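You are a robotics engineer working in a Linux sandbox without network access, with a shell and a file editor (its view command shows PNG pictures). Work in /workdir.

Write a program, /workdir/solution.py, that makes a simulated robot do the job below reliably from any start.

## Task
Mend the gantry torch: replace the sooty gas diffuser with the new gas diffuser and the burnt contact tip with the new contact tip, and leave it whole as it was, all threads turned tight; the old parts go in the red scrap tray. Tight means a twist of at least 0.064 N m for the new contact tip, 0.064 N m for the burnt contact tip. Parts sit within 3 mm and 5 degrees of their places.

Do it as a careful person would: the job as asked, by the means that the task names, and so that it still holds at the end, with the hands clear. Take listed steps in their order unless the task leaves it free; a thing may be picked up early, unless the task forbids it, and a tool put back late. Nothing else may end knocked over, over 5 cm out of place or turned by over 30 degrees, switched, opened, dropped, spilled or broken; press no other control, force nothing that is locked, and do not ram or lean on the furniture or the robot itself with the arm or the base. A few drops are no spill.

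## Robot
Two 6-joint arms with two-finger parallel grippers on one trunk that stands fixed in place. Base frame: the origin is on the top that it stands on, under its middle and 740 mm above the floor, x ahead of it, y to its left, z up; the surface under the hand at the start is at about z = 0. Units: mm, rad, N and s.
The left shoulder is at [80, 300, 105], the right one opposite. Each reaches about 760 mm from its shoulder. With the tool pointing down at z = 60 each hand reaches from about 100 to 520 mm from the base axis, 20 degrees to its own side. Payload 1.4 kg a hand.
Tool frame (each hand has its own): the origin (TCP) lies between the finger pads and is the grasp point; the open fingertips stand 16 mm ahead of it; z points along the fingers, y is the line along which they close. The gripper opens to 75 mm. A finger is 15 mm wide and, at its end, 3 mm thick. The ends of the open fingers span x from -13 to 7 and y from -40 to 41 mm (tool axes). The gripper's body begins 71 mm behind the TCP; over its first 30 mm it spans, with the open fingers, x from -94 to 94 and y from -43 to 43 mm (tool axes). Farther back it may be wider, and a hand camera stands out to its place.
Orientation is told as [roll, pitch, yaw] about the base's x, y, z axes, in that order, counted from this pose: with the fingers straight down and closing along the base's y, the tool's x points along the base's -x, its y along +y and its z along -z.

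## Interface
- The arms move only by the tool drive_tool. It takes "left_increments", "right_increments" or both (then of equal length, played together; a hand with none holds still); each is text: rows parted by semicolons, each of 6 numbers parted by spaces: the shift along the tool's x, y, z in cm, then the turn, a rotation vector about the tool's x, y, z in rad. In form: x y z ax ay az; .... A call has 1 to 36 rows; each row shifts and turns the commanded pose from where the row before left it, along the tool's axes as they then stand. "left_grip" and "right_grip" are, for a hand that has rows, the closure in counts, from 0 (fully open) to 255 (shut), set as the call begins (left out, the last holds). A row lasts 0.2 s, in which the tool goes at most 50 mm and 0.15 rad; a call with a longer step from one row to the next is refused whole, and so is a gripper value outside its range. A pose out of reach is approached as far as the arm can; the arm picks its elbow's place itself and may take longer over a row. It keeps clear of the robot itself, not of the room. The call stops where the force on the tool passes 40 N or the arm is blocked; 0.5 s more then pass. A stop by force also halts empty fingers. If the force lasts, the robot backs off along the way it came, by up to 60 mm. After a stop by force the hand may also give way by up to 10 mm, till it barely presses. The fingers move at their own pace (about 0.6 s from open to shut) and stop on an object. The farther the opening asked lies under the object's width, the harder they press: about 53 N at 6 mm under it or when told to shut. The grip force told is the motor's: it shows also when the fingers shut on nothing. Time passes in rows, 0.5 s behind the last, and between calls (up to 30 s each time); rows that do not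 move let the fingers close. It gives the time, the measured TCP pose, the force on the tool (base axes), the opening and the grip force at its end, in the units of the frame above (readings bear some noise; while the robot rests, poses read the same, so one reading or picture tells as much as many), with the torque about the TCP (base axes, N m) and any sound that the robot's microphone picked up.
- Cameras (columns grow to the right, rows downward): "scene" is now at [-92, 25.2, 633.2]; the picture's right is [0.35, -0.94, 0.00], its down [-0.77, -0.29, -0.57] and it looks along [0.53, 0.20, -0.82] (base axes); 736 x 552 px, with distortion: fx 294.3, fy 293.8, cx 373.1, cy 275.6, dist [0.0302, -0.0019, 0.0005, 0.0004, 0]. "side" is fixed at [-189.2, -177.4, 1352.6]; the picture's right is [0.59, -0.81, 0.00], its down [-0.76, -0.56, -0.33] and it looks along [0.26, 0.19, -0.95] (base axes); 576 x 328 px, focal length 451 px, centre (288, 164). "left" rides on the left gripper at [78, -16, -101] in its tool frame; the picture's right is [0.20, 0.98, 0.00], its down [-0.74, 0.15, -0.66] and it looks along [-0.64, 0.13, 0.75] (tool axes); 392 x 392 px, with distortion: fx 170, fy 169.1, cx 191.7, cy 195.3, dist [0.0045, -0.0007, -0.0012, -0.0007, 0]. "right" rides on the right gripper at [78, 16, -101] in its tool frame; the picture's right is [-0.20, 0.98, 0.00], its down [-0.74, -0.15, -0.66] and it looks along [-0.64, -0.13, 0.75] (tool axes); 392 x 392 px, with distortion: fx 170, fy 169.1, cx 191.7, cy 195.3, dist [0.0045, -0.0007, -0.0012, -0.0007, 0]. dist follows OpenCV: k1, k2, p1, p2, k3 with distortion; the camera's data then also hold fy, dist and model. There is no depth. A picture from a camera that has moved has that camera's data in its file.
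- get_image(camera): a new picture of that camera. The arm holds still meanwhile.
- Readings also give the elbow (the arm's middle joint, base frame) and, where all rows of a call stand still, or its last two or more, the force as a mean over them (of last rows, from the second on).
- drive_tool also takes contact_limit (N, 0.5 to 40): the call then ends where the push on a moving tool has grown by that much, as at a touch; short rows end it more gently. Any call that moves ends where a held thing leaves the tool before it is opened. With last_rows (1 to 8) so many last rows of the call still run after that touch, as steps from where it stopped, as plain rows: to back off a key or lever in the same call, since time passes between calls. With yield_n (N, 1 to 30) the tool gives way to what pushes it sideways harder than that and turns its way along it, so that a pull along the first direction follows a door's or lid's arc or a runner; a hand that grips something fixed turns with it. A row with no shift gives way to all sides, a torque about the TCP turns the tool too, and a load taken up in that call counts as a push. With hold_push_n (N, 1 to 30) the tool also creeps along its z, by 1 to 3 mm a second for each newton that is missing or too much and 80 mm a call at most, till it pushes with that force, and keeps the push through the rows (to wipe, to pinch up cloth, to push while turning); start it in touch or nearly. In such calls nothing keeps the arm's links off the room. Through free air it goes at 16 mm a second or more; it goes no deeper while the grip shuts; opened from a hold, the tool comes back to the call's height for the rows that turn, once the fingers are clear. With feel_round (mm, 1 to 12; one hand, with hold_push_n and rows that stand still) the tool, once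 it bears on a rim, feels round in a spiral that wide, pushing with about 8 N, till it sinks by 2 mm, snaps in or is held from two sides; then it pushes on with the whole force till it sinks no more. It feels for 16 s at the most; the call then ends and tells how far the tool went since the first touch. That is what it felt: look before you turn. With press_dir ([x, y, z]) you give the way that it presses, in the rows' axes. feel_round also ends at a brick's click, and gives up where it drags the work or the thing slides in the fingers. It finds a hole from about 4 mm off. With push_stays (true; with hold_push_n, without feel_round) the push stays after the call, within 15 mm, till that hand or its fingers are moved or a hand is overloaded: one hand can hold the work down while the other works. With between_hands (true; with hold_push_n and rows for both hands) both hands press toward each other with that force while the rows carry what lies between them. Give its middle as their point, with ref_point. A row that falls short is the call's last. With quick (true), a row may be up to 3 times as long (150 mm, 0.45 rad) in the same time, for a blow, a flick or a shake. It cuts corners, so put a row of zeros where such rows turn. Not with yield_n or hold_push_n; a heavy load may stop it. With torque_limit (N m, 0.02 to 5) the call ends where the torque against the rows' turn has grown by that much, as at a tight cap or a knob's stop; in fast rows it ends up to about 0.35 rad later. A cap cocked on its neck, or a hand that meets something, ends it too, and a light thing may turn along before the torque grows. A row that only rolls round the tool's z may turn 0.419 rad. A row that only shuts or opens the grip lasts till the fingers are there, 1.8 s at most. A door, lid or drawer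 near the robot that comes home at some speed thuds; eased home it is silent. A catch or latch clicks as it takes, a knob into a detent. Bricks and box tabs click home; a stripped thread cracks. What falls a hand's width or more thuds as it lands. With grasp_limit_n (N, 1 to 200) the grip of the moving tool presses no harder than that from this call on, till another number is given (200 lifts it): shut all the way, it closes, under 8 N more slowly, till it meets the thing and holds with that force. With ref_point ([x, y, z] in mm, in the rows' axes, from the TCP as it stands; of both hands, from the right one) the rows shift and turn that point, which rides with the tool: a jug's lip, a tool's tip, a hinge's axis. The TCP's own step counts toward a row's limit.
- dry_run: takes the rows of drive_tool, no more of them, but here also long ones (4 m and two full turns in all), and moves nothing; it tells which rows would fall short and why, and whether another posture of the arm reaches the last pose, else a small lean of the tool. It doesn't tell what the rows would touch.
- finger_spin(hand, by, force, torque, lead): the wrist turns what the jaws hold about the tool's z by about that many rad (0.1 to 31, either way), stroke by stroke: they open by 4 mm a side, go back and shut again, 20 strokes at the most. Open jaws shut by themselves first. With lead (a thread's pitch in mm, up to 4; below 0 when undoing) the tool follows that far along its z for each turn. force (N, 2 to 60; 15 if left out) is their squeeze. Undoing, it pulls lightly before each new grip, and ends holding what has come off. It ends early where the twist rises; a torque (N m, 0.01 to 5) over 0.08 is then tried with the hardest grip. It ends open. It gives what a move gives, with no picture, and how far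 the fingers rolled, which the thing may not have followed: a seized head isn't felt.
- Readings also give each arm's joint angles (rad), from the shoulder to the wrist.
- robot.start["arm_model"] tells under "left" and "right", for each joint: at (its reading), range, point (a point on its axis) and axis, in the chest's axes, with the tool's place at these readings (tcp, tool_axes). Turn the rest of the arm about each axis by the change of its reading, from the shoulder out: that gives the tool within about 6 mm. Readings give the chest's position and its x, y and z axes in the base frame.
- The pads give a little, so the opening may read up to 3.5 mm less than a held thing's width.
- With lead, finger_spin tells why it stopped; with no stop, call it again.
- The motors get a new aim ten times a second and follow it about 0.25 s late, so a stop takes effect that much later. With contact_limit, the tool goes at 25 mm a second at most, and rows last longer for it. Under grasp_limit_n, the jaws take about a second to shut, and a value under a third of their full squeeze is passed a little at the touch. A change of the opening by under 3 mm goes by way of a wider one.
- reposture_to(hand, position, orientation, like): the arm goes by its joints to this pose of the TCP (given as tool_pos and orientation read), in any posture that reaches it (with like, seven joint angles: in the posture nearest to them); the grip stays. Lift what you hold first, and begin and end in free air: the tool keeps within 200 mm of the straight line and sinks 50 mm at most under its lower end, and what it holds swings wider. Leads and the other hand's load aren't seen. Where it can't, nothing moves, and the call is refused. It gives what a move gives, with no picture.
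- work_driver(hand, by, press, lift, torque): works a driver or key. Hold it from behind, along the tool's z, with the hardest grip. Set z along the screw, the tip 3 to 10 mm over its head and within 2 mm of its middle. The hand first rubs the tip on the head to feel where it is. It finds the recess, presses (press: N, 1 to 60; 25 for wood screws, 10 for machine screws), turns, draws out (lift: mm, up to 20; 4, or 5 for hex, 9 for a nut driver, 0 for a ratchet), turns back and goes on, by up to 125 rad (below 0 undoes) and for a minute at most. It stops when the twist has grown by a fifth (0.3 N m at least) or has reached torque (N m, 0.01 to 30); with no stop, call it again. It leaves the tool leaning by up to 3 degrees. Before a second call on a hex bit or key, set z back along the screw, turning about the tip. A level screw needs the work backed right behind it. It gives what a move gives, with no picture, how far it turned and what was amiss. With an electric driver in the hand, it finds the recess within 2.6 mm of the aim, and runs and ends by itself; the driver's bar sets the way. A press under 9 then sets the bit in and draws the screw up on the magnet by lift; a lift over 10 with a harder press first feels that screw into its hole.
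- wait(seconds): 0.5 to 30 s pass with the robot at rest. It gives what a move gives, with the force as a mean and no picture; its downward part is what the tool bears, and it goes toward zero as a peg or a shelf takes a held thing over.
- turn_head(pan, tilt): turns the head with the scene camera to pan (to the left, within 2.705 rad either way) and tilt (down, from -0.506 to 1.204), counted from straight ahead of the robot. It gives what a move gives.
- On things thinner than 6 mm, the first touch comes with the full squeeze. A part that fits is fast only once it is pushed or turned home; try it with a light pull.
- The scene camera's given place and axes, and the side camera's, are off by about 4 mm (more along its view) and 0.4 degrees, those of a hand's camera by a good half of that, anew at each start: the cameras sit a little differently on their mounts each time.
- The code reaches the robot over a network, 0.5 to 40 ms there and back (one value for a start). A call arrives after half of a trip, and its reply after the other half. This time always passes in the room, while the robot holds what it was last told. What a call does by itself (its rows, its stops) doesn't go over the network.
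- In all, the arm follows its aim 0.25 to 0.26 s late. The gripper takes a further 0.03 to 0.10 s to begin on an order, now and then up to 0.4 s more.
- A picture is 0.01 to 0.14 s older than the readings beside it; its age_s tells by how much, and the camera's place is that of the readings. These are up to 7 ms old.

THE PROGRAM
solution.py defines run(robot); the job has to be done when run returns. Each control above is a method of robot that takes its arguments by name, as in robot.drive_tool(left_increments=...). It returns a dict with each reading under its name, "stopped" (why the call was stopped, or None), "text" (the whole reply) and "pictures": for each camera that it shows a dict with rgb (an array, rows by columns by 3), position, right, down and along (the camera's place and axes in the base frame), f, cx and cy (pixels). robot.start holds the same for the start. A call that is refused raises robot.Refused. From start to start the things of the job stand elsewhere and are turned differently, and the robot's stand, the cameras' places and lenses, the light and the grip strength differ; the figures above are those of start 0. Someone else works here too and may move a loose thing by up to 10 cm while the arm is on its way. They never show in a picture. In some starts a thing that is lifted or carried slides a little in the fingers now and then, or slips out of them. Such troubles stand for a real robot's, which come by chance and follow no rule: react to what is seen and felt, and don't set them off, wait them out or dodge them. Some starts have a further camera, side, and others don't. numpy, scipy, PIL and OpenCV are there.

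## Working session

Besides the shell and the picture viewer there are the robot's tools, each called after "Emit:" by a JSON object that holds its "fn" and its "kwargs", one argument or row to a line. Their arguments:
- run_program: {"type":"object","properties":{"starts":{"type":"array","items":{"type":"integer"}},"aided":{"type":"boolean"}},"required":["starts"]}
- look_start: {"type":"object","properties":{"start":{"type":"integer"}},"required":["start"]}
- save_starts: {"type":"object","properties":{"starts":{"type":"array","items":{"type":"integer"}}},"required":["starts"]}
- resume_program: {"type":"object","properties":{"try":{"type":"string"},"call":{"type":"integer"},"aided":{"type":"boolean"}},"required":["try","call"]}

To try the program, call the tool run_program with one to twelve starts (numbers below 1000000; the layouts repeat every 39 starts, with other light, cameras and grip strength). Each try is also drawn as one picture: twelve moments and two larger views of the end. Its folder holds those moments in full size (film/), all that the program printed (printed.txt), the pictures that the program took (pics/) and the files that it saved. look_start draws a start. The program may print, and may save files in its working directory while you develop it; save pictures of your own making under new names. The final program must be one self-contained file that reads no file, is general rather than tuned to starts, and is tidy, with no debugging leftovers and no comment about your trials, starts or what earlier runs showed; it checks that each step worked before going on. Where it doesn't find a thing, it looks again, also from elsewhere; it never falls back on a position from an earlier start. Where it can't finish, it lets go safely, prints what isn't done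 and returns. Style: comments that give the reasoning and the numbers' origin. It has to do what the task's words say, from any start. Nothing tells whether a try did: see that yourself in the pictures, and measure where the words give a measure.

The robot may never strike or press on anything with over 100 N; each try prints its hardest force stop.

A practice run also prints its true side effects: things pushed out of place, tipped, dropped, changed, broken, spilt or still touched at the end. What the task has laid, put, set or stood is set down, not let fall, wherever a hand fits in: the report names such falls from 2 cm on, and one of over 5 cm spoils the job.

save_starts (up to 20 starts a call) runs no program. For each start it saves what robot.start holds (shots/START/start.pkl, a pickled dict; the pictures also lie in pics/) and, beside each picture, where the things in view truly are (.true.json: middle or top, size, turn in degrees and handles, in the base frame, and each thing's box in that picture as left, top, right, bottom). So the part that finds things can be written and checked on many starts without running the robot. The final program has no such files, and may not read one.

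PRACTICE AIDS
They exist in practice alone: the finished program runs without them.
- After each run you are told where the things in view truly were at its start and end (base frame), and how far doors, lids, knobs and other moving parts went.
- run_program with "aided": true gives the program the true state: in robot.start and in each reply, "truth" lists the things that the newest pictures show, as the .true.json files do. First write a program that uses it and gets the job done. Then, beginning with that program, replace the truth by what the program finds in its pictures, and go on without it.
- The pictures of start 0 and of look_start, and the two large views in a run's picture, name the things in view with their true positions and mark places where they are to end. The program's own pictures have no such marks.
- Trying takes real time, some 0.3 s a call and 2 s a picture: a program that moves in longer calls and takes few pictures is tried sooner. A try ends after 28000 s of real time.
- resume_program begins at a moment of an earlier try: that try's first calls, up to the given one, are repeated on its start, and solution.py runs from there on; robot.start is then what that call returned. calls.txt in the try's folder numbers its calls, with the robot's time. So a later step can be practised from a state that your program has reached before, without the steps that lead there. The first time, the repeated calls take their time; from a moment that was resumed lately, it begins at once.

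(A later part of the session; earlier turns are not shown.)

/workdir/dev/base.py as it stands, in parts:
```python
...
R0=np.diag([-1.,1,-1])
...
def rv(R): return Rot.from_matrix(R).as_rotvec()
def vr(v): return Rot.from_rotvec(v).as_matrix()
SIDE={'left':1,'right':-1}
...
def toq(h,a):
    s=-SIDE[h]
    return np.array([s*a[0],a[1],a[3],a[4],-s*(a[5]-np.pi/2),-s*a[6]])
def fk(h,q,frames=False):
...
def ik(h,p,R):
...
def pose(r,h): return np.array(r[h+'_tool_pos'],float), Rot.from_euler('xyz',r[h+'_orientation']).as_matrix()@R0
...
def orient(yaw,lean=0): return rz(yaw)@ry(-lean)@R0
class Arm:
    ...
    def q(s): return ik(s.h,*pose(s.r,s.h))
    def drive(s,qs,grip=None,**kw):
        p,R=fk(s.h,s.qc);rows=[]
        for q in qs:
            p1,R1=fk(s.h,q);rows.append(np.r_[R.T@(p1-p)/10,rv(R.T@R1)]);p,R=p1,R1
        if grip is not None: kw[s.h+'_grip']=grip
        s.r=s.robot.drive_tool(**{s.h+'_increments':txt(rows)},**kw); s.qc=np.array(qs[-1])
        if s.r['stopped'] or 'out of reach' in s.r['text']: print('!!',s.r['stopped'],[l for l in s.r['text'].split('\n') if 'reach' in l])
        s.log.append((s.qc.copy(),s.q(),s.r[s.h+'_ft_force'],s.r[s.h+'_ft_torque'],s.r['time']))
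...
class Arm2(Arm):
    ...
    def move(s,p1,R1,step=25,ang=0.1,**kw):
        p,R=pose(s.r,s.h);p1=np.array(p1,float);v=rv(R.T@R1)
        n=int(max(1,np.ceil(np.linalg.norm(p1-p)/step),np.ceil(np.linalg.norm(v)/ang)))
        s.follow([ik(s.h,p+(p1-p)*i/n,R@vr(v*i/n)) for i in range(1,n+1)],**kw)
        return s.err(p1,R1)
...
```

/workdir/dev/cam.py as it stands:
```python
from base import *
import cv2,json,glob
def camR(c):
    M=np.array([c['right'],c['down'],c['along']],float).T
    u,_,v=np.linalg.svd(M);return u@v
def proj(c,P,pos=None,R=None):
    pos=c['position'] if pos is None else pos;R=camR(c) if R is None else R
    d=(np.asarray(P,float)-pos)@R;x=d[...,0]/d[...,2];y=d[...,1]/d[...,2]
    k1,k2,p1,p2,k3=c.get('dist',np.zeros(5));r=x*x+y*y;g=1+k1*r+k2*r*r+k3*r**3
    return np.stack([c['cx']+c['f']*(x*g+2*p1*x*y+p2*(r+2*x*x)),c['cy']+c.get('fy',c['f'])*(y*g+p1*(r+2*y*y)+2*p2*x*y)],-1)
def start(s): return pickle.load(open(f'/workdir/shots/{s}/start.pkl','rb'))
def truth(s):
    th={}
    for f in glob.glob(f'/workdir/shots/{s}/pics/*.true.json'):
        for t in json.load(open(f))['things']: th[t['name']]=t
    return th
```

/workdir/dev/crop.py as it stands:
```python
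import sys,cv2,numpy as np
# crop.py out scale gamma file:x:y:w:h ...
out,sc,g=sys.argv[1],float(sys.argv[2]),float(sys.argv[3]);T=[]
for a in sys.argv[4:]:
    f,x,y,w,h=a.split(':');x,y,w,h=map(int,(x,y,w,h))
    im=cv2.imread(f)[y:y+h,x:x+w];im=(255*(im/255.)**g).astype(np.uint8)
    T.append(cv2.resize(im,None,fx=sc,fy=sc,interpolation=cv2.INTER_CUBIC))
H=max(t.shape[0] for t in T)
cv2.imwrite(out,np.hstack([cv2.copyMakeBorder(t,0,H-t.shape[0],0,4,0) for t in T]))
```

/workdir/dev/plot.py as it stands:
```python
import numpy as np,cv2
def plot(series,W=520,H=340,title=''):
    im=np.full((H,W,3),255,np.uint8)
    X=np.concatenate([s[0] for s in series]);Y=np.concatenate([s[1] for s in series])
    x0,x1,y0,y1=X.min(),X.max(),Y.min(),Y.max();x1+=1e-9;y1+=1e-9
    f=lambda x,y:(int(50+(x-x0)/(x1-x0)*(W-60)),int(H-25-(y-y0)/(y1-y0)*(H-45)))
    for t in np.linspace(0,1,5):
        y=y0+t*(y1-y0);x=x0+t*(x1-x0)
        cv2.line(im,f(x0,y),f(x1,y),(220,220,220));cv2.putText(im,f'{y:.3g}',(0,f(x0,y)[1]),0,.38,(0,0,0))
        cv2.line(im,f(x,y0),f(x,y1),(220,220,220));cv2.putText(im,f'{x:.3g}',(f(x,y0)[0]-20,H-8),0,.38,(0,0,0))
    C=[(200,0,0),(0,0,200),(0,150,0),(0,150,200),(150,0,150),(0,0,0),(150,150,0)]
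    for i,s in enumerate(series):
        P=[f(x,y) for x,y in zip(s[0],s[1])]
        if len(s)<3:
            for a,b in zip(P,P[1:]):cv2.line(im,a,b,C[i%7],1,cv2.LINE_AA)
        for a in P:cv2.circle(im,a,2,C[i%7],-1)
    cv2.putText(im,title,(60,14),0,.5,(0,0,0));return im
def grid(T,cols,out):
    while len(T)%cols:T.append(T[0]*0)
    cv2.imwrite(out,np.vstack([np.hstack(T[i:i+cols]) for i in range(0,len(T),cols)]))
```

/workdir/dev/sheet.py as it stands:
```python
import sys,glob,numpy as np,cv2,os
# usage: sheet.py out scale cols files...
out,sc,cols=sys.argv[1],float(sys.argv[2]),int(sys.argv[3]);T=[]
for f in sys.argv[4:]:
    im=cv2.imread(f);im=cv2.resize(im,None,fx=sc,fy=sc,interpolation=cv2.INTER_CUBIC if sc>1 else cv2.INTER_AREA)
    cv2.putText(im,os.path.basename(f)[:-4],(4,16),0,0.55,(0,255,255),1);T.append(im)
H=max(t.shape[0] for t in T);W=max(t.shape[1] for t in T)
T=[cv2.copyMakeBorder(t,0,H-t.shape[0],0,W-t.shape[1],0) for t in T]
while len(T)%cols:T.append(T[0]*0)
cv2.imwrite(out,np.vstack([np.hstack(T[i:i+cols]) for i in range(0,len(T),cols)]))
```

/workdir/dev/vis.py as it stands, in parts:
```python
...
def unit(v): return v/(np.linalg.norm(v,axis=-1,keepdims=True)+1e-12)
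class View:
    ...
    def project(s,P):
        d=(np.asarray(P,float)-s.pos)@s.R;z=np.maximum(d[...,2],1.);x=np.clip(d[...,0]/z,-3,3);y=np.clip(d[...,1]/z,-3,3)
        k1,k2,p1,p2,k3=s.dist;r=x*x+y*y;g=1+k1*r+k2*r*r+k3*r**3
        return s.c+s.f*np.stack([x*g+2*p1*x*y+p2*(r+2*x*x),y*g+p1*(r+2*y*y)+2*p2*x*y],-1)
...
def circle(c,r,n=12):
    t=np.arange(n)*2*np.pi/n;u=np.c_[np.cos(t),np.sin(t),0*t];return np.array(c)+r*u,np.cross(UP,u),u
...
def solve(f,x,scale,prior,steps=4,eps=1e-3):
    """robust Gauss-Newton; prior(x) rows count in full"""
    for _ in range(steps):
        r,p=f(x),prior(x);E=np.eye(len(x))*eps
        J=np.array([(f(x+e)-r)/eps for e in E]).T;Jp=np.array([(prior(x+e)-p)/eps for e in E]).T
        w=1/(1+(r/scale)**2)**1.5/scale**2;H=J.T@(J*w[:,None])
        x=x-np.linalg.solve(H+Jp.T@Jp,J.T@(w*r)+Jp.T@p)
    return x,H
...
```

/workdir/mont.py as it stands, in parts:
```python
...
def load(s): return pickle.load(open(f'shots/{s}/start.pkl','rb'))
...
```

View /workdir/start0/pics/000_scene.png

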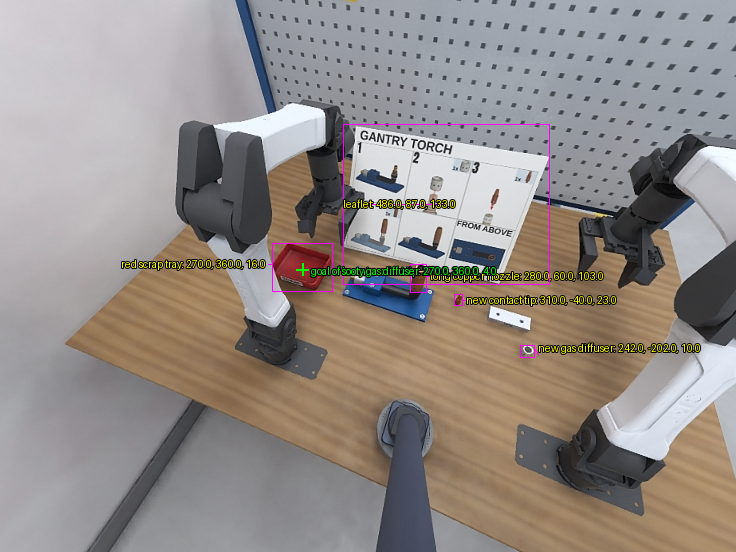

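View /workdir/runs/006_start9/film.png

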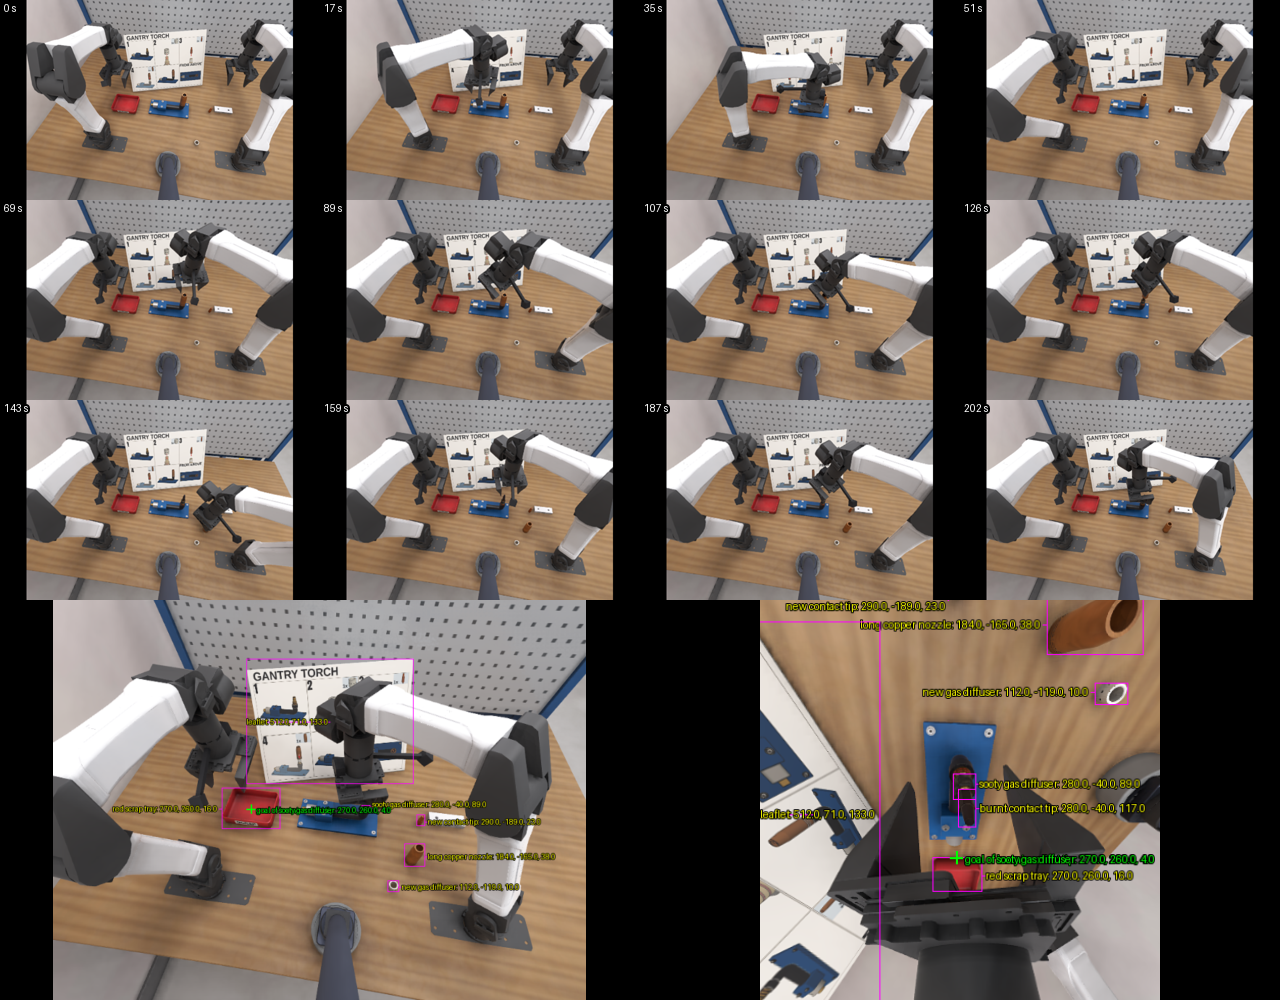

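```bash
cd /workdir; python3 dev/crop.py pics/s.png 4 0.6 shots/9/pics/000_right.png:110:170:170:130 shots/20/pics/000_left.png:110:170:170:130; python3 - <<'E'
import sys;sys.path.insert(0,'dev')
from cam import *
for s in (0,1,2,3,9,20):
    d=start(s)
    for h in ('left','right'):
        p,R=pose(d,h);c=d['pictures'][h]
        print(s,h,R.T@(c['position']-p),rv(R.T@camR(c)),c['f'],c['cx'],c['cy'],c['rgb'].shape,c['right'],c['position'])
E
```

```text
0 left [  77.808  -17.259 -100.124] [-0.598 -0.488  1.304] 170.0 191.7 195.3 (392, 392, 3) [-0.209  0.978 -0.02 ] [229.2 276.9 220.3]
0 right [  78.482   16.631 -101.327] [-0.513 -0.633  1.692] 170.0 191.7 195.3 (392, 392, 3) [0.21  0.978 0.014] [ 322.6 -277.3  223.7]
1 left [  78.693  -17.457 -100.212] [-0.6   -0.49   1.302] 170.0 191.7 195.3 (392, 392, 3) [-0.216  0.976 -0.019] [321.9 276.7 219.1]
1 right [  78.234   17.014 -100.987] [-0.516 -0.635  1.688] 170.0 191.7 195.3 (392, 392, 3) [0.21  0.977 0.019] [ 229.3 -277.   226.8]
2 left [  77.619  -15.309 -100.23 ] [-0.6   -0.487  1.304] 170.0 191.7 195.3 (392, 392, 3) [-0.212  0.977 -0.022] [320.2 278.3 217.5]
2 right [  78.331   15.717 -100.977] [-0.514 -0.632  1.689] 170.0 191.7 195.3 (392, 392, 3) [0.211 0.977 0.017] [ 323.  -277.7  223.7]
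3 left [  78.691  -14.76  -100.495] [-0.6   -0.488  1.305] 170.0 191.7 195.3 (392, 392, 3) [-0.208  0.978 -0.018] [228.5 279.8 225.1]
3 right [  77.947   15.707 -100.909] [-0.514 -0.633  1.69 ] 170.0 191.7 195.3 (392, 392, 3) [0.199 0.98  0.017] [ 322.1 -280.   224.4]
9 left [  77.666  -15.727 -100.52 ] [-0.601 -0.488  1.303] 170.0 191.7 195.3 (392, 392, 3) [-0.209  0.978 -0.022] [229.8 279.2 226.5]
9 right [  78.384   15.884 -100.968] [-0.515 -0.632  1.69 ] 170.0 191.7 195.3 (392, 392, 3) [0.215 0.977 0.015] [ 321.2 -278.1  225.1]
20 left [  78.105  -17.363 -100.507] [-0.599 -0.488  1.304] 170.0 191.7 195.3 (392, 392, 3) [-0.209  0.978 -0.022] [321.4 275.9 217.8]
20 right [  77.944   16.824 -100.91 ] [-0.514 -0.633  1.689] 170.0 191.7 195.3 (392, 392, 3) [0.211 0.977 0.017] [ 321.7 -276.6  225.3]
```

View /workdir/pics/s.png

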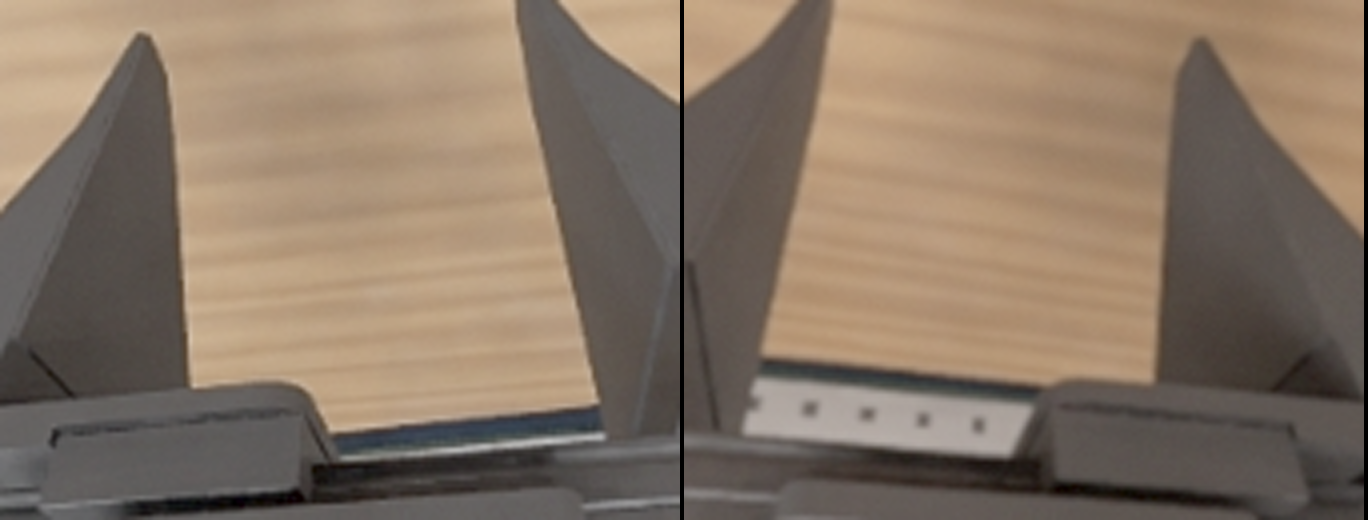

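```bash
cd /workdir/dev; python3 - <<'E'
from vis import *
from cam import start,camR
ALL=pickle.load(open('L7.pkl','rb'))
for s in ALL:
    M=np.array([np.r_[pose(l['r'],'right')[1].T@(l['pic']['position']-pose(l['r'],'right')[0]),1e3*rv(pose(l['r'],'right')[1].T@camR(l['pic']))] for l in ALL[s][0]])
    print(s,M.mean(0),M.std(0))
print(start(0)['text'][:200]); print({k:v for k,v in start(0)['pictures']['left'].items() if k!='rgb'})
for s in range(0,39,3):
    d=start(s);print(s,[(c,d['pictures'][c]['f'],d['pictures'][c]['cx'],d['pictures'][c]['cy']) for c in d['pictures']],d['left_grip_width'],d['right_grip_width'])
E
```

```text
9 [  78.447   15.972 -101.017 -515.474 -632.671 1689.995] [0.207 0.224 0.187 1.223 1.369 1.351]
26 [  78.      16.8   -100.476 -513.915 -632.981 1692.321] [0.208 0.267 0.176 1.272 1.265 1.276]
20 [  77.689   16.757 -100.843 -515.024 -632.734 1689.834] [0.211 0.26  0.161 1.157 1.633 1.357]
time: 0.0
left_tool_pos: [307.2, 292.8, 120.1]
left_orientation: [-0.019, -0.003, 0.007]
left_ft_force: [-0.4, -0.3, -0.3]
left_ft_torque: [-0.01, 0.0, -0.01]
left_grip_width: 75.3
left_grip_force: 0.
{'position': array([229.2, 276.9, 220.3]), 'right': array([-0.209,  0.978, -0.02 ]), 'down': array([0.736, 0.171, 0.655]), 'along': array([ 0.644,  0.122, -0.755]), 'f': 170.0, 'cx': 191.7, 'cy': 195.3, 'fy': 169.1, 'dist': array([ 0.004, -0.001, -0.001, -0.001,  0.   ]), 'model': 'radial', 'age_s': 0.032}
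0 [('scene', 294.3, 373.1, 275.6), ('right', 170.0, 191.7, 195.3), ('left', 170.0, 191.7, 195.3), ('side', 450.6, 288.0, 164.0)] 75.3 75.4
3 [('scene', 361.3, 373.1, 275.6), ('right', 170.0, 191.7, 195.3), ('left', 170.0, 191.7, 195.3), ('side', 450.6, 288.0, 164.0)] 75.1 75.3
6 [('scene', 337.5, 373.1, 275.6), ('right', 170.0, 191.7, 195.3), ('left', 170.0, 191.7, 195.3), ('side', 450.6, 288.0, 164.0)] 74.8 74.7
9 [('scene', 372.4, 373.1, 275.6), ('right', 170.0, 191.7, 195.3), ('left', 170.0, 191.7, 195.3), ('side', 356.9, 288.0, 164.0)] 75.0 75.0
12 [('scene', 283.9, 373.1, 275.6), ('right', 170.0, 191.7, 195.3), ('left', 170.0, 191.7, 195.3), ('side', 450.6, 288.0, 164.0)] 75.0 75.0
15 [('scene', 346.7, 373.1, 275.6), ('right', 170.0, 191.7, 195.3), ('left', 170.0, 191.7, 195.3), ('side', 450.6, 288.0, 164.0)] 75.2 75.3
18 [('scene', 303.3, 373.1, 275.6), ('right', 170.0, 191.7, 195.3), ('left', 170.0, 191.7, 195.3), ('side', 416.8, 288.0, 164.0)] 75.2 74.8
21 [('scene', 346.0, 373.1, 275.6), ('right', 170.0, 191.7, 195.3), ('left', 170.0, 191.7, 195.3), ('side', 450.6, 288.0, 164.0)] 75.0 74.7
24 [('scene', 325.0, 373.1, 275.6), ('right', 170.0, 191.7, 195.3), ('left', 170.0, 191.7, 195.3), ('side', 450.6, 288.0, 164.0)] 75.2 74.9
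27 [('scene', 369.2, 373.1, 275.6), ('right', 170.0, 191.7, 195.3), ('left', 170.0, 191.7, 195.3), ('side', 447.1, 288.0, 164.0)] 74.9 75.3
30 [('scene', 283.6, 373.1, 275.6), ('right', 170.0, 191.7, 195.3), ('left', 170.0, 191.7, 195.3), ('side', 450.6, 288.0, 164.0)] 75.0 75.1
33 [('scene', 312.6, 373.1, 275.6), ('right', 170.0, 191.7, 195.3), ('left', 170.0, 191.7, 195.3), ('side', 379.8, 288.0, 164.0)] 75.1 74.9
36 [('scene', 273.4, 373.1, 275.6), ('right', 170.0, 191.7, 195.3), ('left', 170.0, 191.7, 195.3), ('side', 419.4, 288.0, 164.0)] 75.1 75.2
```

```bash
cd /workdir; python3 dev/sheet.py pics/s.png 0.55 8 $(for s in 0 1 2 3 4 5 11 12 14 16 20 23 25 30 33 38; do echo shots/$s/pics/000_left.png shots/$s/pics/000_right.png; done)
```

```text
(no output)
```

View /workdir/pics/s.png

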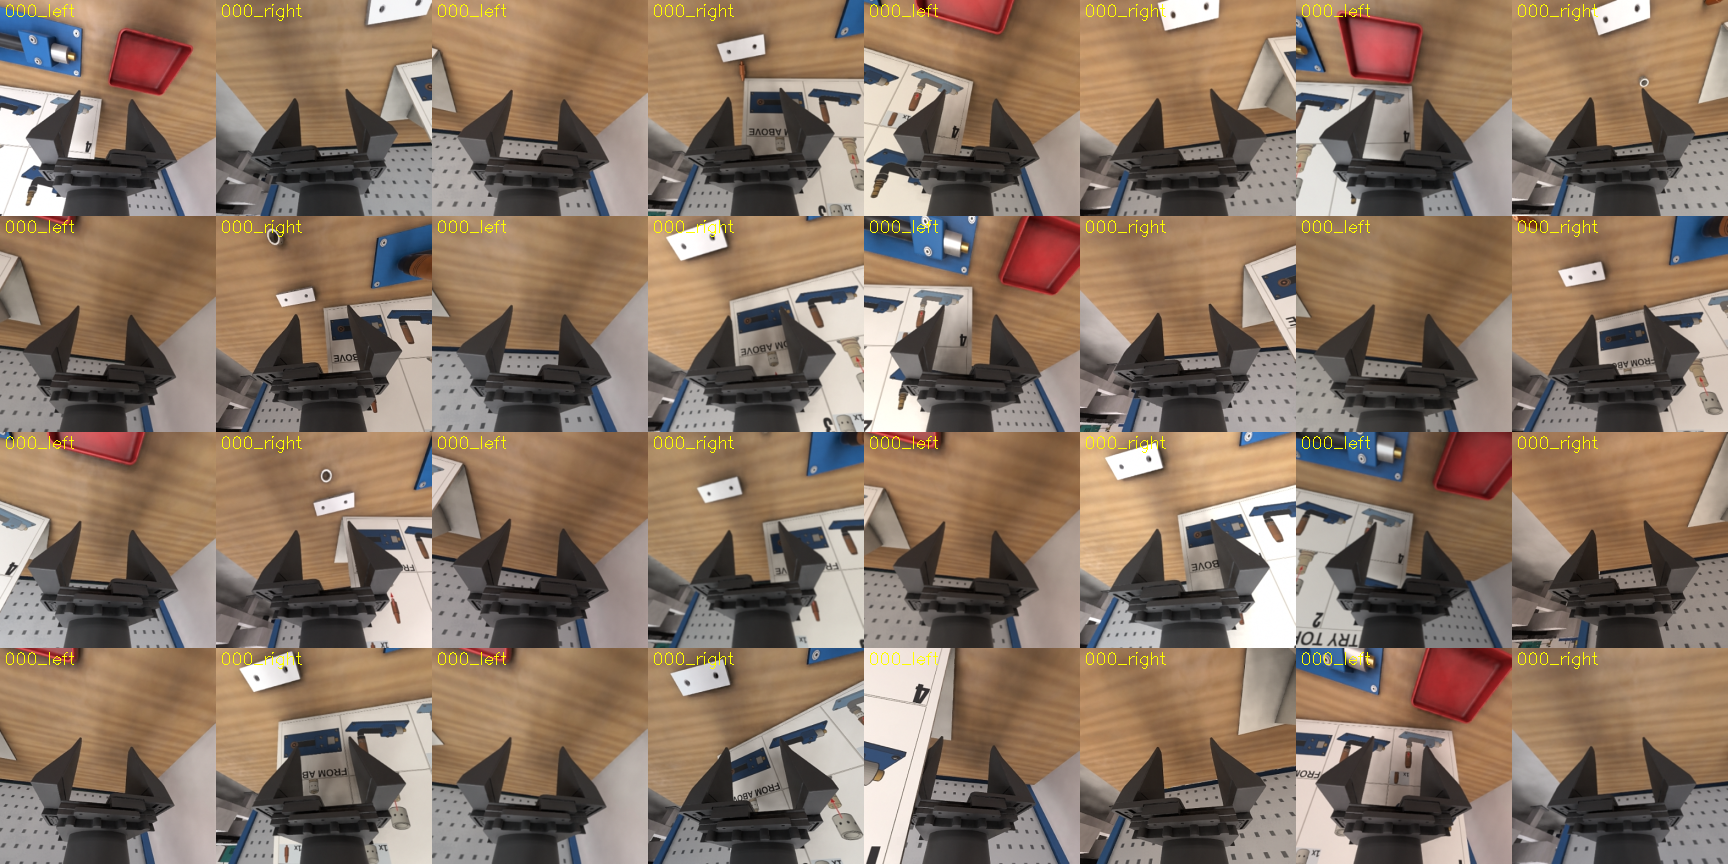

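```bash
cd /workdir/dev; cat > fing.py <<'E'
from vis import *
from cam import start
from scipy.optimize import least_squares
D=[]
for s in range(39):
    d=start(s)
    for h in('left','right'):
        v=View(d['pictures'][h]);p,R=pose(d,h);v.pos=R.T@(v.pos-p);v.R=R.T@v.R
        D.append([v,v.pos.copy(),v.R.copy(),np.zeros(6),s,h])
# nodes x,yoff,z
M=np.array([(-36,0,-26),(-22,0,-3),(-9,0,15.5),(3,1.0,16),(4,3,15),(7,4.5,5),(8,7,-5),(8,12,-15),(8,19,-25)],float)
def pts(M,w=37.5):
    P=[];T=[];O=[]
    for sg in(1,-1):
        N=np.c_[M[:,0],sg*(w+M[:,1]),M[:,2]]
        for k,(a,b) in enumerate(zip(N,N[1:])):
            n=[8,8,4,2,5,5,5,5][k];t=(np.arange(n)[:,None]+.5)/n;P.append(a+t*(b-a));T.append(np.tile(unit(b-a),(n,1)));O.append(np.full(n,sg))
    return np.vstack(P),np.vstack(T),np.concatenate(O)
def put(d,x): d[0].pos=d[1]+x[:3];d[0].R=vr(x[3:]/1e3)@d[2]
def edges(d,reach):
    v=d[0];P,T,sg=pts(M);O=unit(np.cross(T,P-v.pos))*sg[:,None]*SG
    m,n,ci,co,pk=v.edges(P,T,O,reach,np.array([1.,0,0]));return m,n,pk>25
P,T,sg=pts(M);SG=np.sign(-(np.cross(T,P-D[0][1])*sg[:,None])[0,1]*sg[0]);print(SG)
for it,reach in enumerate((8,6,4,3,3,2.5,2.5)):
    E=[]
    for d in D:
        m,n,ok=edges(d,reach);P=pts(M)[0]
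        def f(x): put(d,x);return np.sum((d[0].project(P)-m)*n,1)[ok]
        d[3],H=solve(f,d[3],max(.3,(reach-2)/3),lambda x:x/np.array([2.5]*3+[4]*3));put(d,d[3]);E.append((m,n,ok))
    M0=M.copy()
    def F(z):
        P=pts(M0+z[:-6].reshape(M.shape))[0];r=[]
        for d,(m,n,ok) in zip(D,E):
            put(d,d[3]+z[-6:]*([1,SIDE[d[5]],1,SIDE[d[5]],1,SIDE[d[5]]]));r.append(np.sum((d[0].project(P)-m)*n,1)[ok])
        return np.concatenate(r)
    W=np.full(M.shape,.5);W[:3,1]=50;W[[0,1,5,6,7,8],2]=50;W[5:,0]=3
    X=np.array([d[3]*[1,SIDE[d[5]],1,SIDE[d[5]],1,SIDE[d[5]]] for d in D]).mean(0)
    z,_=solve(F,np.zeros(M.size+6),max(.3,(reach-2)/3),lambda z:np.r_[z[:-6]*W.ravel(),(X+z[-6:])*100],steps=2)
    r=F(z);M=M0+z[:-6].reshape(M.shape)
    for d in D:d[3]=d[3]+z[-6:]*([1,SIDE[d[5]],1,SIDE[d[5]],1,SIDE[d[5]]]);put(d,d[3])
    print(it,np.median(np.abs(r)),np.array([d[3] for d in D]).std(0))
print(M.round(2).tolist())
for d,e in list(zip(D,E))[:12]:print(d[4],d[5],d[3],d[1],e[2].sum())
T=[]
for d in D[18:22]:
    im=cv2.resize(d[0].rgb[140:290,90:300,::-1].astype(np.uint8),None,fx=4,fy=4,interpolation=cv2.INTER_CUBIC)
    for u in d[0].project(pts(M)[0]):cv2.circle(im,tuple(((u-[90,140]+.5)*4).astype(int)),1,(0,255,0),-1)
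    T.append(im)
from plot import grid;grid(T,2,'../pics/s.png')
E
python3 fing.py
```

```text
1.0
0 0.45118786575018666 [1.42  1.415 1.715 0.57  0.319 0.343]
1 0.1416560608788062 [1.86  1.435 1.934 0.668 0.458 0.494]
2 0.08969042999546484 [1.903 1.458 2.14  1.508 0.713 1.047]
3 0.07854808680112375 [1.909 1.476 2.19  1.957 1.243 1.484]
4 0.0778782463449131 [1.91  1.474 2.189 1.947 1.25  1.51 ]
5 0.07699172184363501 [1.909 1.475 2.193 1.985 1.344 1.563]
6 0.07715970997554712 [1.91  1.475 2.194 1.981 1.343 1.564]
[[-37.28, 0.3, -26.0], [-21.29, 0.29, -2.99], [-5.47, 0.04, 14.83], [4.97, 0.23, 15.34], [6.09, 2.43, 14.88], [6.08, 4.33, 5.0], [5.82, 6.21, -5.02], [6.56, 7.81, -14.93], [6.0, 12.9, -25.0]]
0 left [ 1.437 -0.099  0.555 -1.577 -0.651  1.322] [  77.808  -17.259 -100.124] 84
0 right [ 0.374  1.475 -1.241 -0.766  0.183  1.608] [  78.482   16.631 -101.327] 84
1 left [ 0.376 -0.068  0.57   1.281  1.685 -1.843] [  78.693  -17.457 -100.212] 84
1 right [-0.737 -1.677 -0.782  1.458  1.244 -0.463] [  78.234   17.014 -100.987] 65
2 left [ 2.126 -2.82  -2.431  2.68  -0.59  -0.665] [  77.619  -15.309 -100.23 ] 84
2 right [-2.296  2.112  2.786  0.216 -0.199 -0.046] [  78.331   15.717 -100.977] 84
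3 left [ 0.391 -1.273  1.734 -1.141  1.621  2.633] [  78.691  -14.76  -100.495] 81
3 right [-0.462  1.842 -1.052 -2.467 -1.252 -1.213] [  77.947   15.707 -100.909] 84
4 left [ 0.743  1.175  0.629  3.931  2.073 -0.664] [  77.602  -16.97  -100.47 ] 84
4 right [ 0.018 -0.889 -0.832 -0.185 -0.133  0.891] [  78.678   16.558 -100.8  ] 71
5 left [-1.789 -0.737  1.172  1.802  0.682  0.565] [  78.977  -16.813 -100.329] 83
5 right [ 2.511 -1.94   1.973 -0.422 -0.456 -1.099] [  77.448   16.752 -100.941] 63
```

View /workdir/pics/s.png

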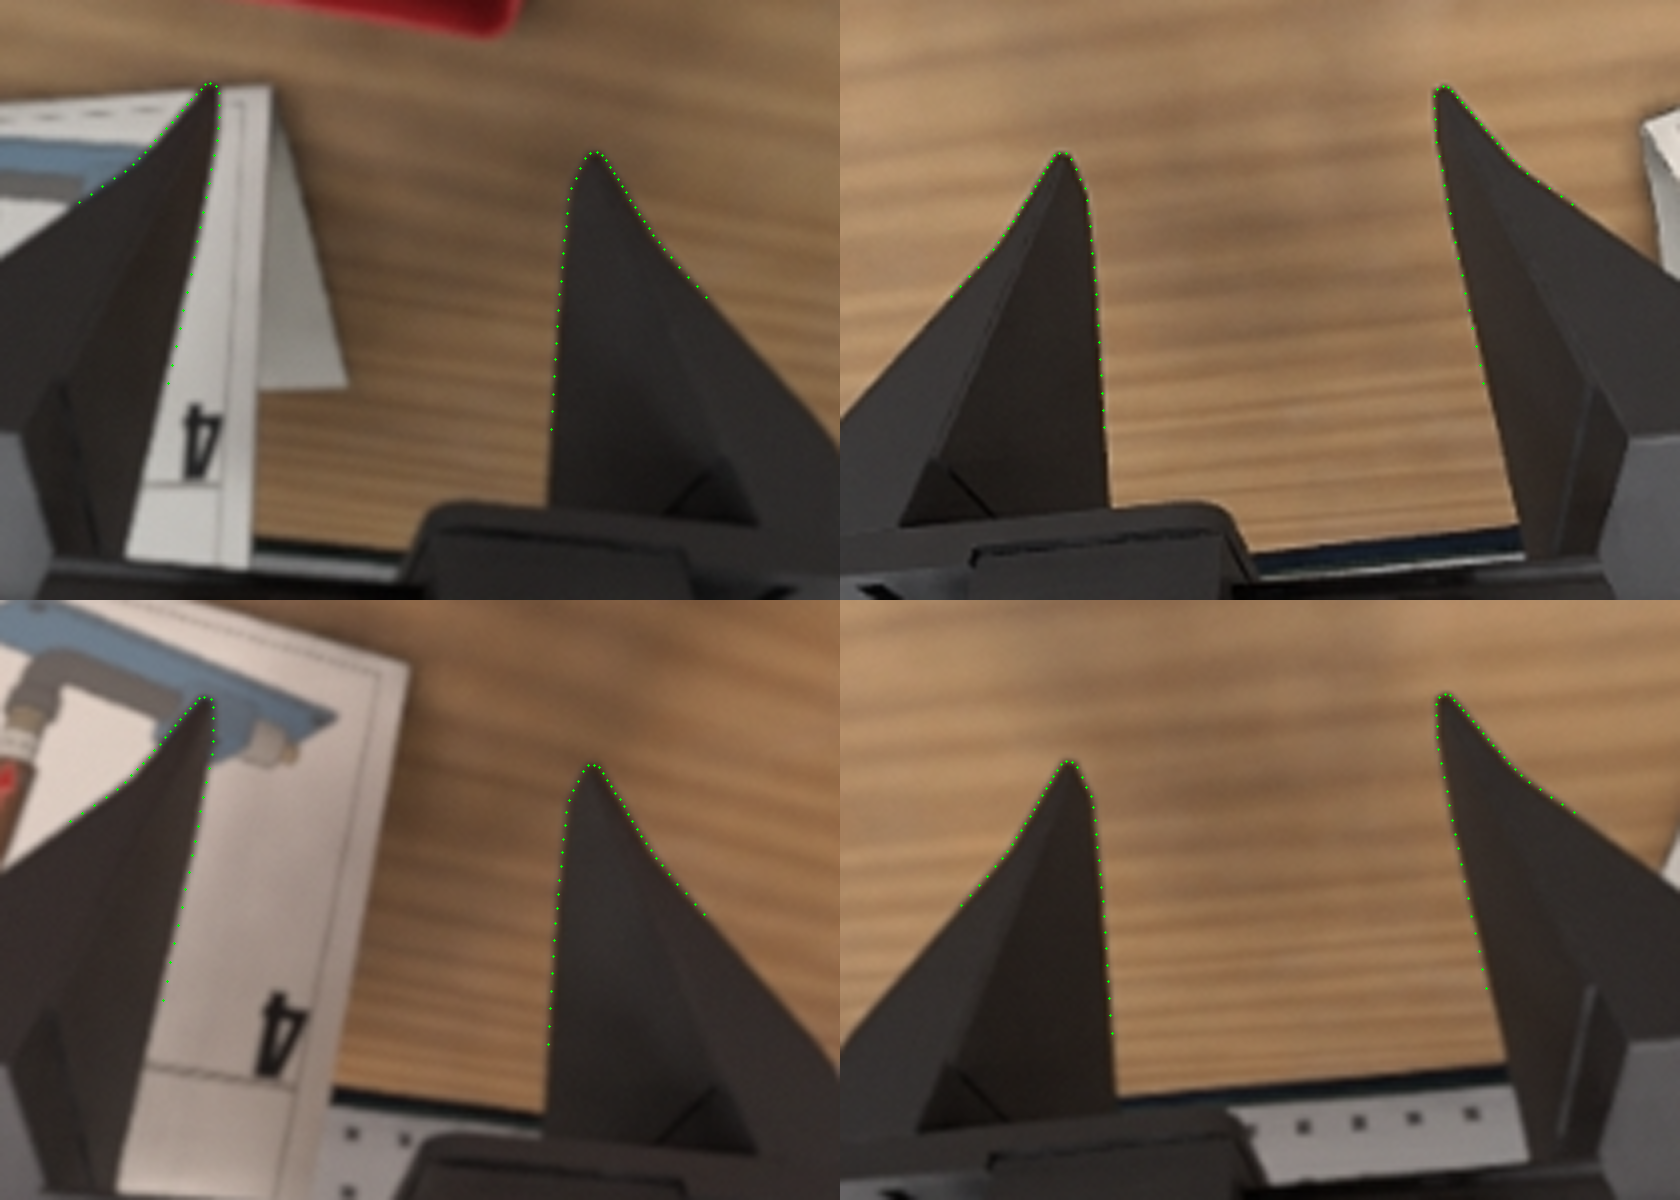

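```bash
cd /workdir/dev; python3 - <<'E'
from base import *
from plot import *
ALL=pickle.load(open('L7.pkl','rb'));T=[]
K=np.array([.34,.08,.03,.04,.12,.07])
for j in range(6):
    S=[]
    for s in ALL:
        A=[l for l in ALL[s][0] if l['tag']==j];q=np.array([l['q'][j] for l in A]);qc=np.array([l['qc'][j] for l in A]);l=q-K[j]*(qc-q)
        S.append(((l-l[0])*1e3,(qc-l)*1e3))
    T.append(plot(S,title=f'j{j} lag vs link'))
grid(T,3,'../pics/s.png')
for s in ALL:
    A=ALL[s][0];d=np.array([toq('right',l['r']['right_joint angles'])-l['q'] for l in A])*1e3;print(d.mean(0),d.std(0))
    for j in (0,1):
        B=[l for l in A if l['tag']==j];print(' ik',np.diff([l['q'] for l in B],axis=0).std(0)*1e3/1.41,' ja',np.diff([toq('right',l['r']['right_joint angles']) for l in B],axis=0).std(0)*1e3/1.41)
E
```

```text
[-0.171  0.073 -0.025 -0.024  0.179  0.069] [0.69  1.042 1.211 1.086 0.955 0.939]
 ik [3.969 0.888 1.514 0.876 0.646 0.824]  ja [3.824 0.776 1.161 0.615 0.816 0.755]
 ik [0.426 3.921 1.396 1.183 0.871 0.8  ]  ja [0.746 4.238 1.011 0.575 0.746 0.532]
[ 0.082  0.022  0.104 -0.053 -0.208 -0.185] [0.817 1.022 1.187 1.083 0.863 0.925]
 ik [3.157 0.656 0.877 0.472 0.528 0.984]  ja [3.085 0.604 0.777 0.416 0.302 0.397]
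 ik [0.475 3.785 1.107 1.043 0.73  1.108]  ja [0.615 3.799 1.014 0.689 0.453 1.011]
[ 0.035 -0.085  0.039 -0.181 -0.028  0.198] [0.819 0.939 0.955 0.852 0.85  1.03 ]
 ik [3.386 1.117 1.07  0.694 0.499 0.716]  ja [3.453 1.149 0.885 0.604 0.302 0.416]
 ik [0.563 4.193 1.08  0.979 0.772 0.847]  ja [0.432 4.461 0.806 0.746 0.532 0.331]
```

View /workdir/pics/s.png

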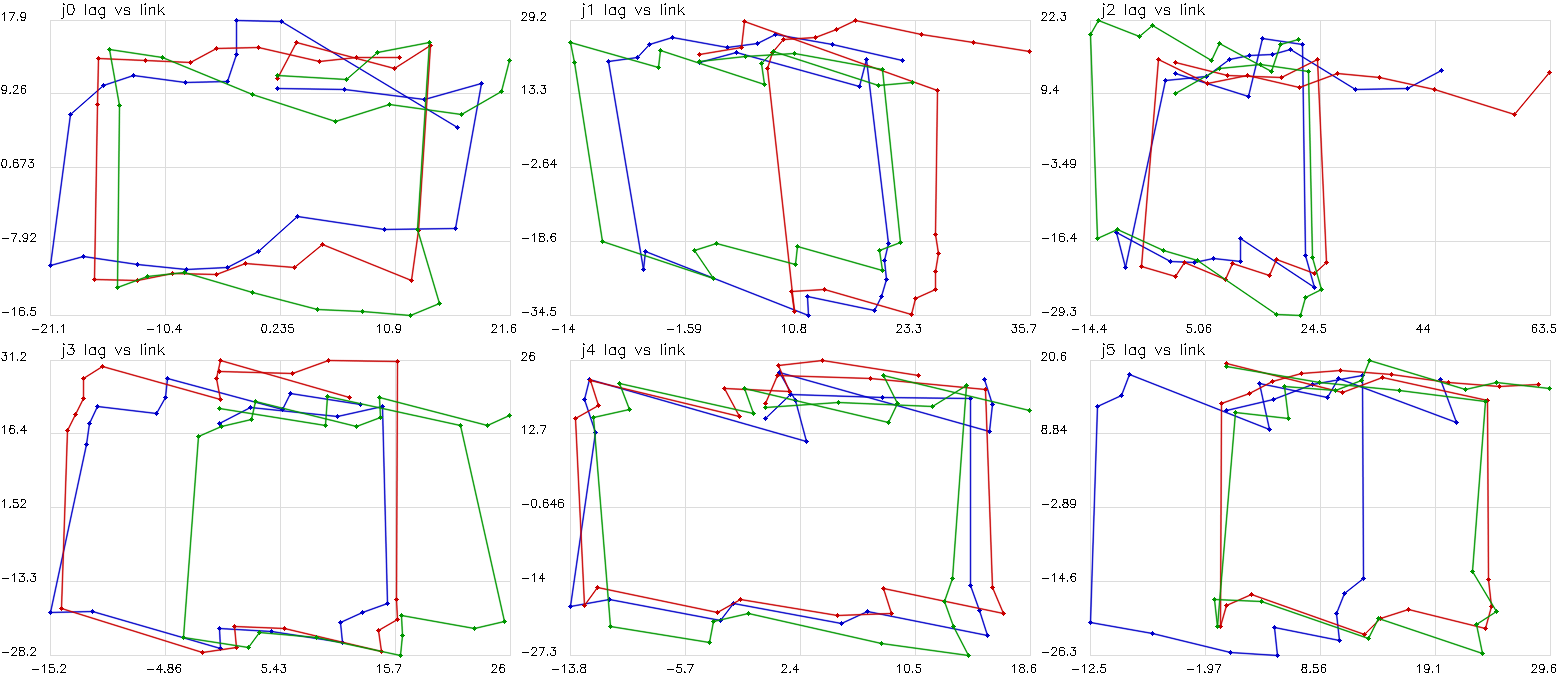

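```bash
cd /workdir; cat > solution.py <<'E'
import sys;sys.path.insert(0,'/workdir/dev')
from base import *
def run(robot):
    a=Arm2(robot,'right');L={}
    a.move((280,-290,150),orient(0,.2))
    a.move((230,-150,170),orient(.6,.35))
    rng=np.random.default_rng(0)
    qt=ik('right',np.array([230,-150,150.]),orient(.7,.3));sg=np.array([1,1,1,-1,1,1.])
    for name,back,n,same in (('b30n1',.03,1,1),('b30n3',.03,3,1),('b30n6',.03,6,1),('b15n2',.015,2,1),('b30n3v',.03,3,0),('b30n3far',.03,3,-1)):
        E=[]
        for k in range(8):
            t=qt+(0 if same==1 else rng.uniform(-1,1,6)*(.004 if same==0 else .05))
            s=t-sg*back
            a.drive([(a.qc+s-sg*a.band)/2,s-sg*a.band,s-sg*a.band,s+sg*a.band*.8]+[s+sg*a.band+sg*back*(i+1)/n for i in range(n)]+[t+sg*a.band])
            e=a.q()-t
            if k==7: a.drive([a.qc]*3);e2=a.q()-t;a.drive([a.q()]*2);e3=a.q()-t
            E.append(e*sg)
        E=np.array(E)*1e3;print(name,E.mean(0).round(1),E.std(0).round(1),((e2-e)*sg*1e3).round(1),((e3-e)*sg*1e3).round(1))
    p,R=fk('right',qt);r=robot.reposture_to(hand='right',position=list(p+[0,0,10]),orientation=list(Rot.from_matrix(R@R0).as_euler('xyz')));print(r['time']-a.r['time'],r['text'][-300:])
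    a.r=r;a.qc=ik('right',p+[0,0,10],R);print((a.qc-a.q())*1e3)
    for s in (1,-1):
        a.drive([qt+s*.06]);a.drive([qt+s*.06]);print((a.qc-a.q())*1e3)
E
```

```text
(no output)
```

Emit:
{"fn": "run_program", "kwargs": {
  "starts": [9,20],
  "aided": true
}}

```text
start 9: the program crashed; ended at 120 s after 64 calls; force stops 0; side effects: none; picture: runs/008_start9/film.png
truly, at the start (base frame, mm): new gas diffuser middle [112.0, -119.0, 10.0], turned -53.0 degrees; new contact tip middle [290.0, -189.0, 23.0], turned -83.0 degrees; long copper nozzle middle [280.0, -40.0, 103.0], turned -90.0 degrees; burnt contact tip middle [280.0, -40.0, 117.0], turned -90.0 degrees; scrap top [270.0, 260.0, 4.0], turned -90.0 degrees; red scrap tray middle [270.0, 260.0, 16.0], turned -90.0 degrees; leaflet middle [512.0, 71.0, 133.0], turned -75.0 degrees
truly, at the end (base frame, mm): new gas diffuser middle [112.0, -119.0, 10.0], turned -53.0 degrees; new contact tip middle [290.0, -189.0, 23.0], turned -83.0 degrees; long copper nozzle middle [280.0, -40.0, 103.0], turned -90.0 degrees; burnt contact tip middle [280.0, -40.0, 117.0], turned -90.0 degrees; scrap top [270.0, 260.0, 4.0], turned -90.0 degrees; red scrap tray middle [270.0, 260.0, 16.0], turned -90.0 degrees; leaflet middle [512.0, 71.0, 133.0], turned -75.0 degrees
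b30n1 [ 3.4  6.7  5.6 -3.  -0.6 -3.4] [2.8 2.4 4.3 4.  1.4 2.8] [-1.2  0.2  0.3  0.5  2.9  3.1] [-4.5 -0.1 -1.1 -1.2  0.4  1.4]
b30n3 [-0.3  6.5  3.3 -2.9  2.1  1.4] [2.8 2.6 2.  2.  2.8 2.7] [0.2 0.3 4.8 7.2 3.2 0.8] [-4.9 -0.4  3.7  5.3  0.2  0.8]
b30n6 [ 1.1  1.1 10.   2.9  0.9 -1.7] [2.1 2.8 3.8 2.3 1.9 2.3] [-0.1 -0.6  1.3  0.6  0.6  2. ] [-3.4 -1.4 -0.2 -1.7 -1.9  0.4]
b15n2 [ 0.6 -0.1 14.1  6.6 -1.7 -2. ] [1.5 3.4 2.7 1.9 1.9 1.7] [ 0.3 -0.4  1.1  0.7  0.5  1.7] [-4.7 -1.6  1.1 -0.5 -0.8  0.7]
b30n3v [ 5.1  0.8 12.7  5.2 -4.2 -5.9] [2.4 3.6 3.  1.8 1.5 2.2] [ 0.  -0.   0.4  0.4  0.   0. ] [ 1.1 -0.7 -0.3 -1.2 -4.9 -3. ]
b30n3far [ 4.7 -1.8 12.3  4.7 -2.7 -6.5] [3.5 2.9 3.6 2.6 4.1 3.5] [1.2 0.2 2.6 1.6 0.7 2.7] [-4.1 -0.5  2.6  1.2 -2.   0.1]
0.7999999999999972 ue: [0.03, 0.03, 0.07]
right_grip_width: 75.0
right_grip_force: 0.2
right_joint angles: [0.731, -0.255, 0.0, 1.915, 1.204, 1.559, 0.002]
right_elbow: [25.1, -333.6, 361.9]
chest position: [0.0, -0.1, 104.9]
chest axes: [[1.0, 0.0, 0.0], [0.0, 1.0, 0.0], [0.0, 0.0, 1.0]]
head pan, tilt: [0.14, 0.979]
[ -7.564 -16.931  -3.448  -2.515 -18.384 -20.464]
Traceback (most recent call last):
  File "solution.py", line 22, in run
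    a.drive([qt+s*.06]);a.drive([qt+s*.06]);print((a.qc-a.q())*1e3)
    ~~~~~~~^^^^^^^^^^^^
  File "/workdir/dev/base.py", line 49, in drive
    s.r=s.robot.drive_tool(**{s.h+'_increments':txt(rows)},**kw); s.qc=np.array(qs[-1])
        ~~~~~~~~~~~~~~~~~~^^^^^^^^^^^^^^^^^^^^^^^^^^^^^^^^^^^^^^
Refused: row 1 steps farther than a row can; nothing moved

start 20: the program crashed; ended at 120 s after 64 calls; force stops 0; side effects: none; picture: runs/008_start20/film.png
truly, at the start (base frame, mm): new gas diffuser middle [260.0, -217.0, 10.0], turned 142.0 degrees; new contact tip middle [366.0, -35.0, 23.0], turned 51.0 degrees; long copper nozzle middle [280.0, -140.0, 103.0], turned -90.0 degrees; scrap top [270.0, 160.0, 4.0], turned -90.0 degrees; red scrap tray middle [270.0, 160.0, 16.0], turned -90.0 degrees; leaflet middle [507.0, -99.0, 133.0], turned -87.0 degrees
truly, at the end (base frame, mm): new gas diffuser middle [260.0, -217.0, 10.0], turned 142.0 degrees; new contact tip middle [366.0, -35.0, 23.0], turned 51.0 degrees; long copper nozzle middle [280.0, -140.0, 103.0], turned -90.0 degrees; burnt contact tip middle [280.0, -140.0, 117.0], turned -90.0 degrees; scrap top [270.0, 160.0, 4.0], turned -90.0 degrees; red scrap tray middle [270.0, 160.0, 16.0], turned -90.0 degrees; leaflet middle [507.0, -99.0, 133.0], turned -87.0 degrees
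b30n1 [-1.1  9.6  5.5 -1.1 -1.7  0.1] [5.6 4.5 5.7 5.6 3.4 4.5] [ 0.3  0.7 -0.1  0.6  0.5  1.6] [-4.7 -0.4  0.   0.5 -2.8  0.6]
b30n3 [-4.4  5.8  4.  -0.7  0.1  2.9] [2.4 3.7 3.6 2.  1.8 2.4] [ 0.8 -0.   5.6  5.6 -1.4  2.1] [-2.7  1.6  4.2  3.8 -3.8  0.7]
b30n6 [-3.   0.9 11.5  5.6 -0.8  0.9] [2.6 3.9 6.  4.8 2.3 2.9] [ 0.6 -0.1  0.9  0.8 -0.2 -0.6] [-2.2  0.7 -0.6 -1.  -3.5 -1.8]
b15n2 [-0.8  1.3 11.3  6.4 -2.1 -0.9] [3.8 3.7 3.3 3.  1.7 3.5] [0.6 0.4 0.1 0.5 0.7 2.3] [-0.4 -0.3 -0.2 -0.5 -2.6  1.3]
b30n3v [-0.4 -1.2 14.3  6.3 -3.2 -2.6] [1.1 2.3 3.  2.5 1.4 1.7] [ 0.6 -0.1  0.5  0.4  0.4  1.3] [-2.5 -1.5  1.  -0.5 -4.1 -0.5]
b30n3far [-2.1  0.5 10.   2.9 -3.4  0.3] [3.8 3.3 4.7 4.1 1.8 3.2] [ 0.3 -0.7  1.   1.3  0.2  0.7] [-4.  -1.   0.3 -0.6 -3.   0. ]
0.7999999999999972 ue: [0.06, 0.02, 0.02]
right_grip_width: 75.0
right_grip_force: 0.0
right_joint angles: [0.733, -0.258, 0.0, 1.911, 1.206, 1.557, 0.002]
right_elbow: [27.0, -332.6, 359.1]
chest position: [0.1, 0.1, 104.9]
chest axes: [[1.0, 0.0, 0.0], [0.0, 1.0, 0.0], [0.0, 0.0, 1.0]]
head pan, tilt: [0.218, 0.962]
[-10.559 -12.311  -0.703  -2.864 -20.09  -19.513]
Traceback (most recent call last):
  File "solution.py", line 22, in run
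    a.drive([qt+s*.06]);a.drive([qt+s*.06]);print((a.qc-a.q())*1e3)
    ~~~~~~~^^^^^^^^^^^^
  File "/workdir/dev/base.py", line 49, in drive
    s.r=s.robot.drive_tool(**{s.h+'_increments':txt(rows)},**kw); s.qc=np.array(qs[-1])
        ~~~~~~~~~~~~~~~~~~^^^^^^^^^^^^^^^^^^^^^^^^^^^^^^^^^^^^^^
Refused: row 1 steps farther than a row can; nothing moved
```

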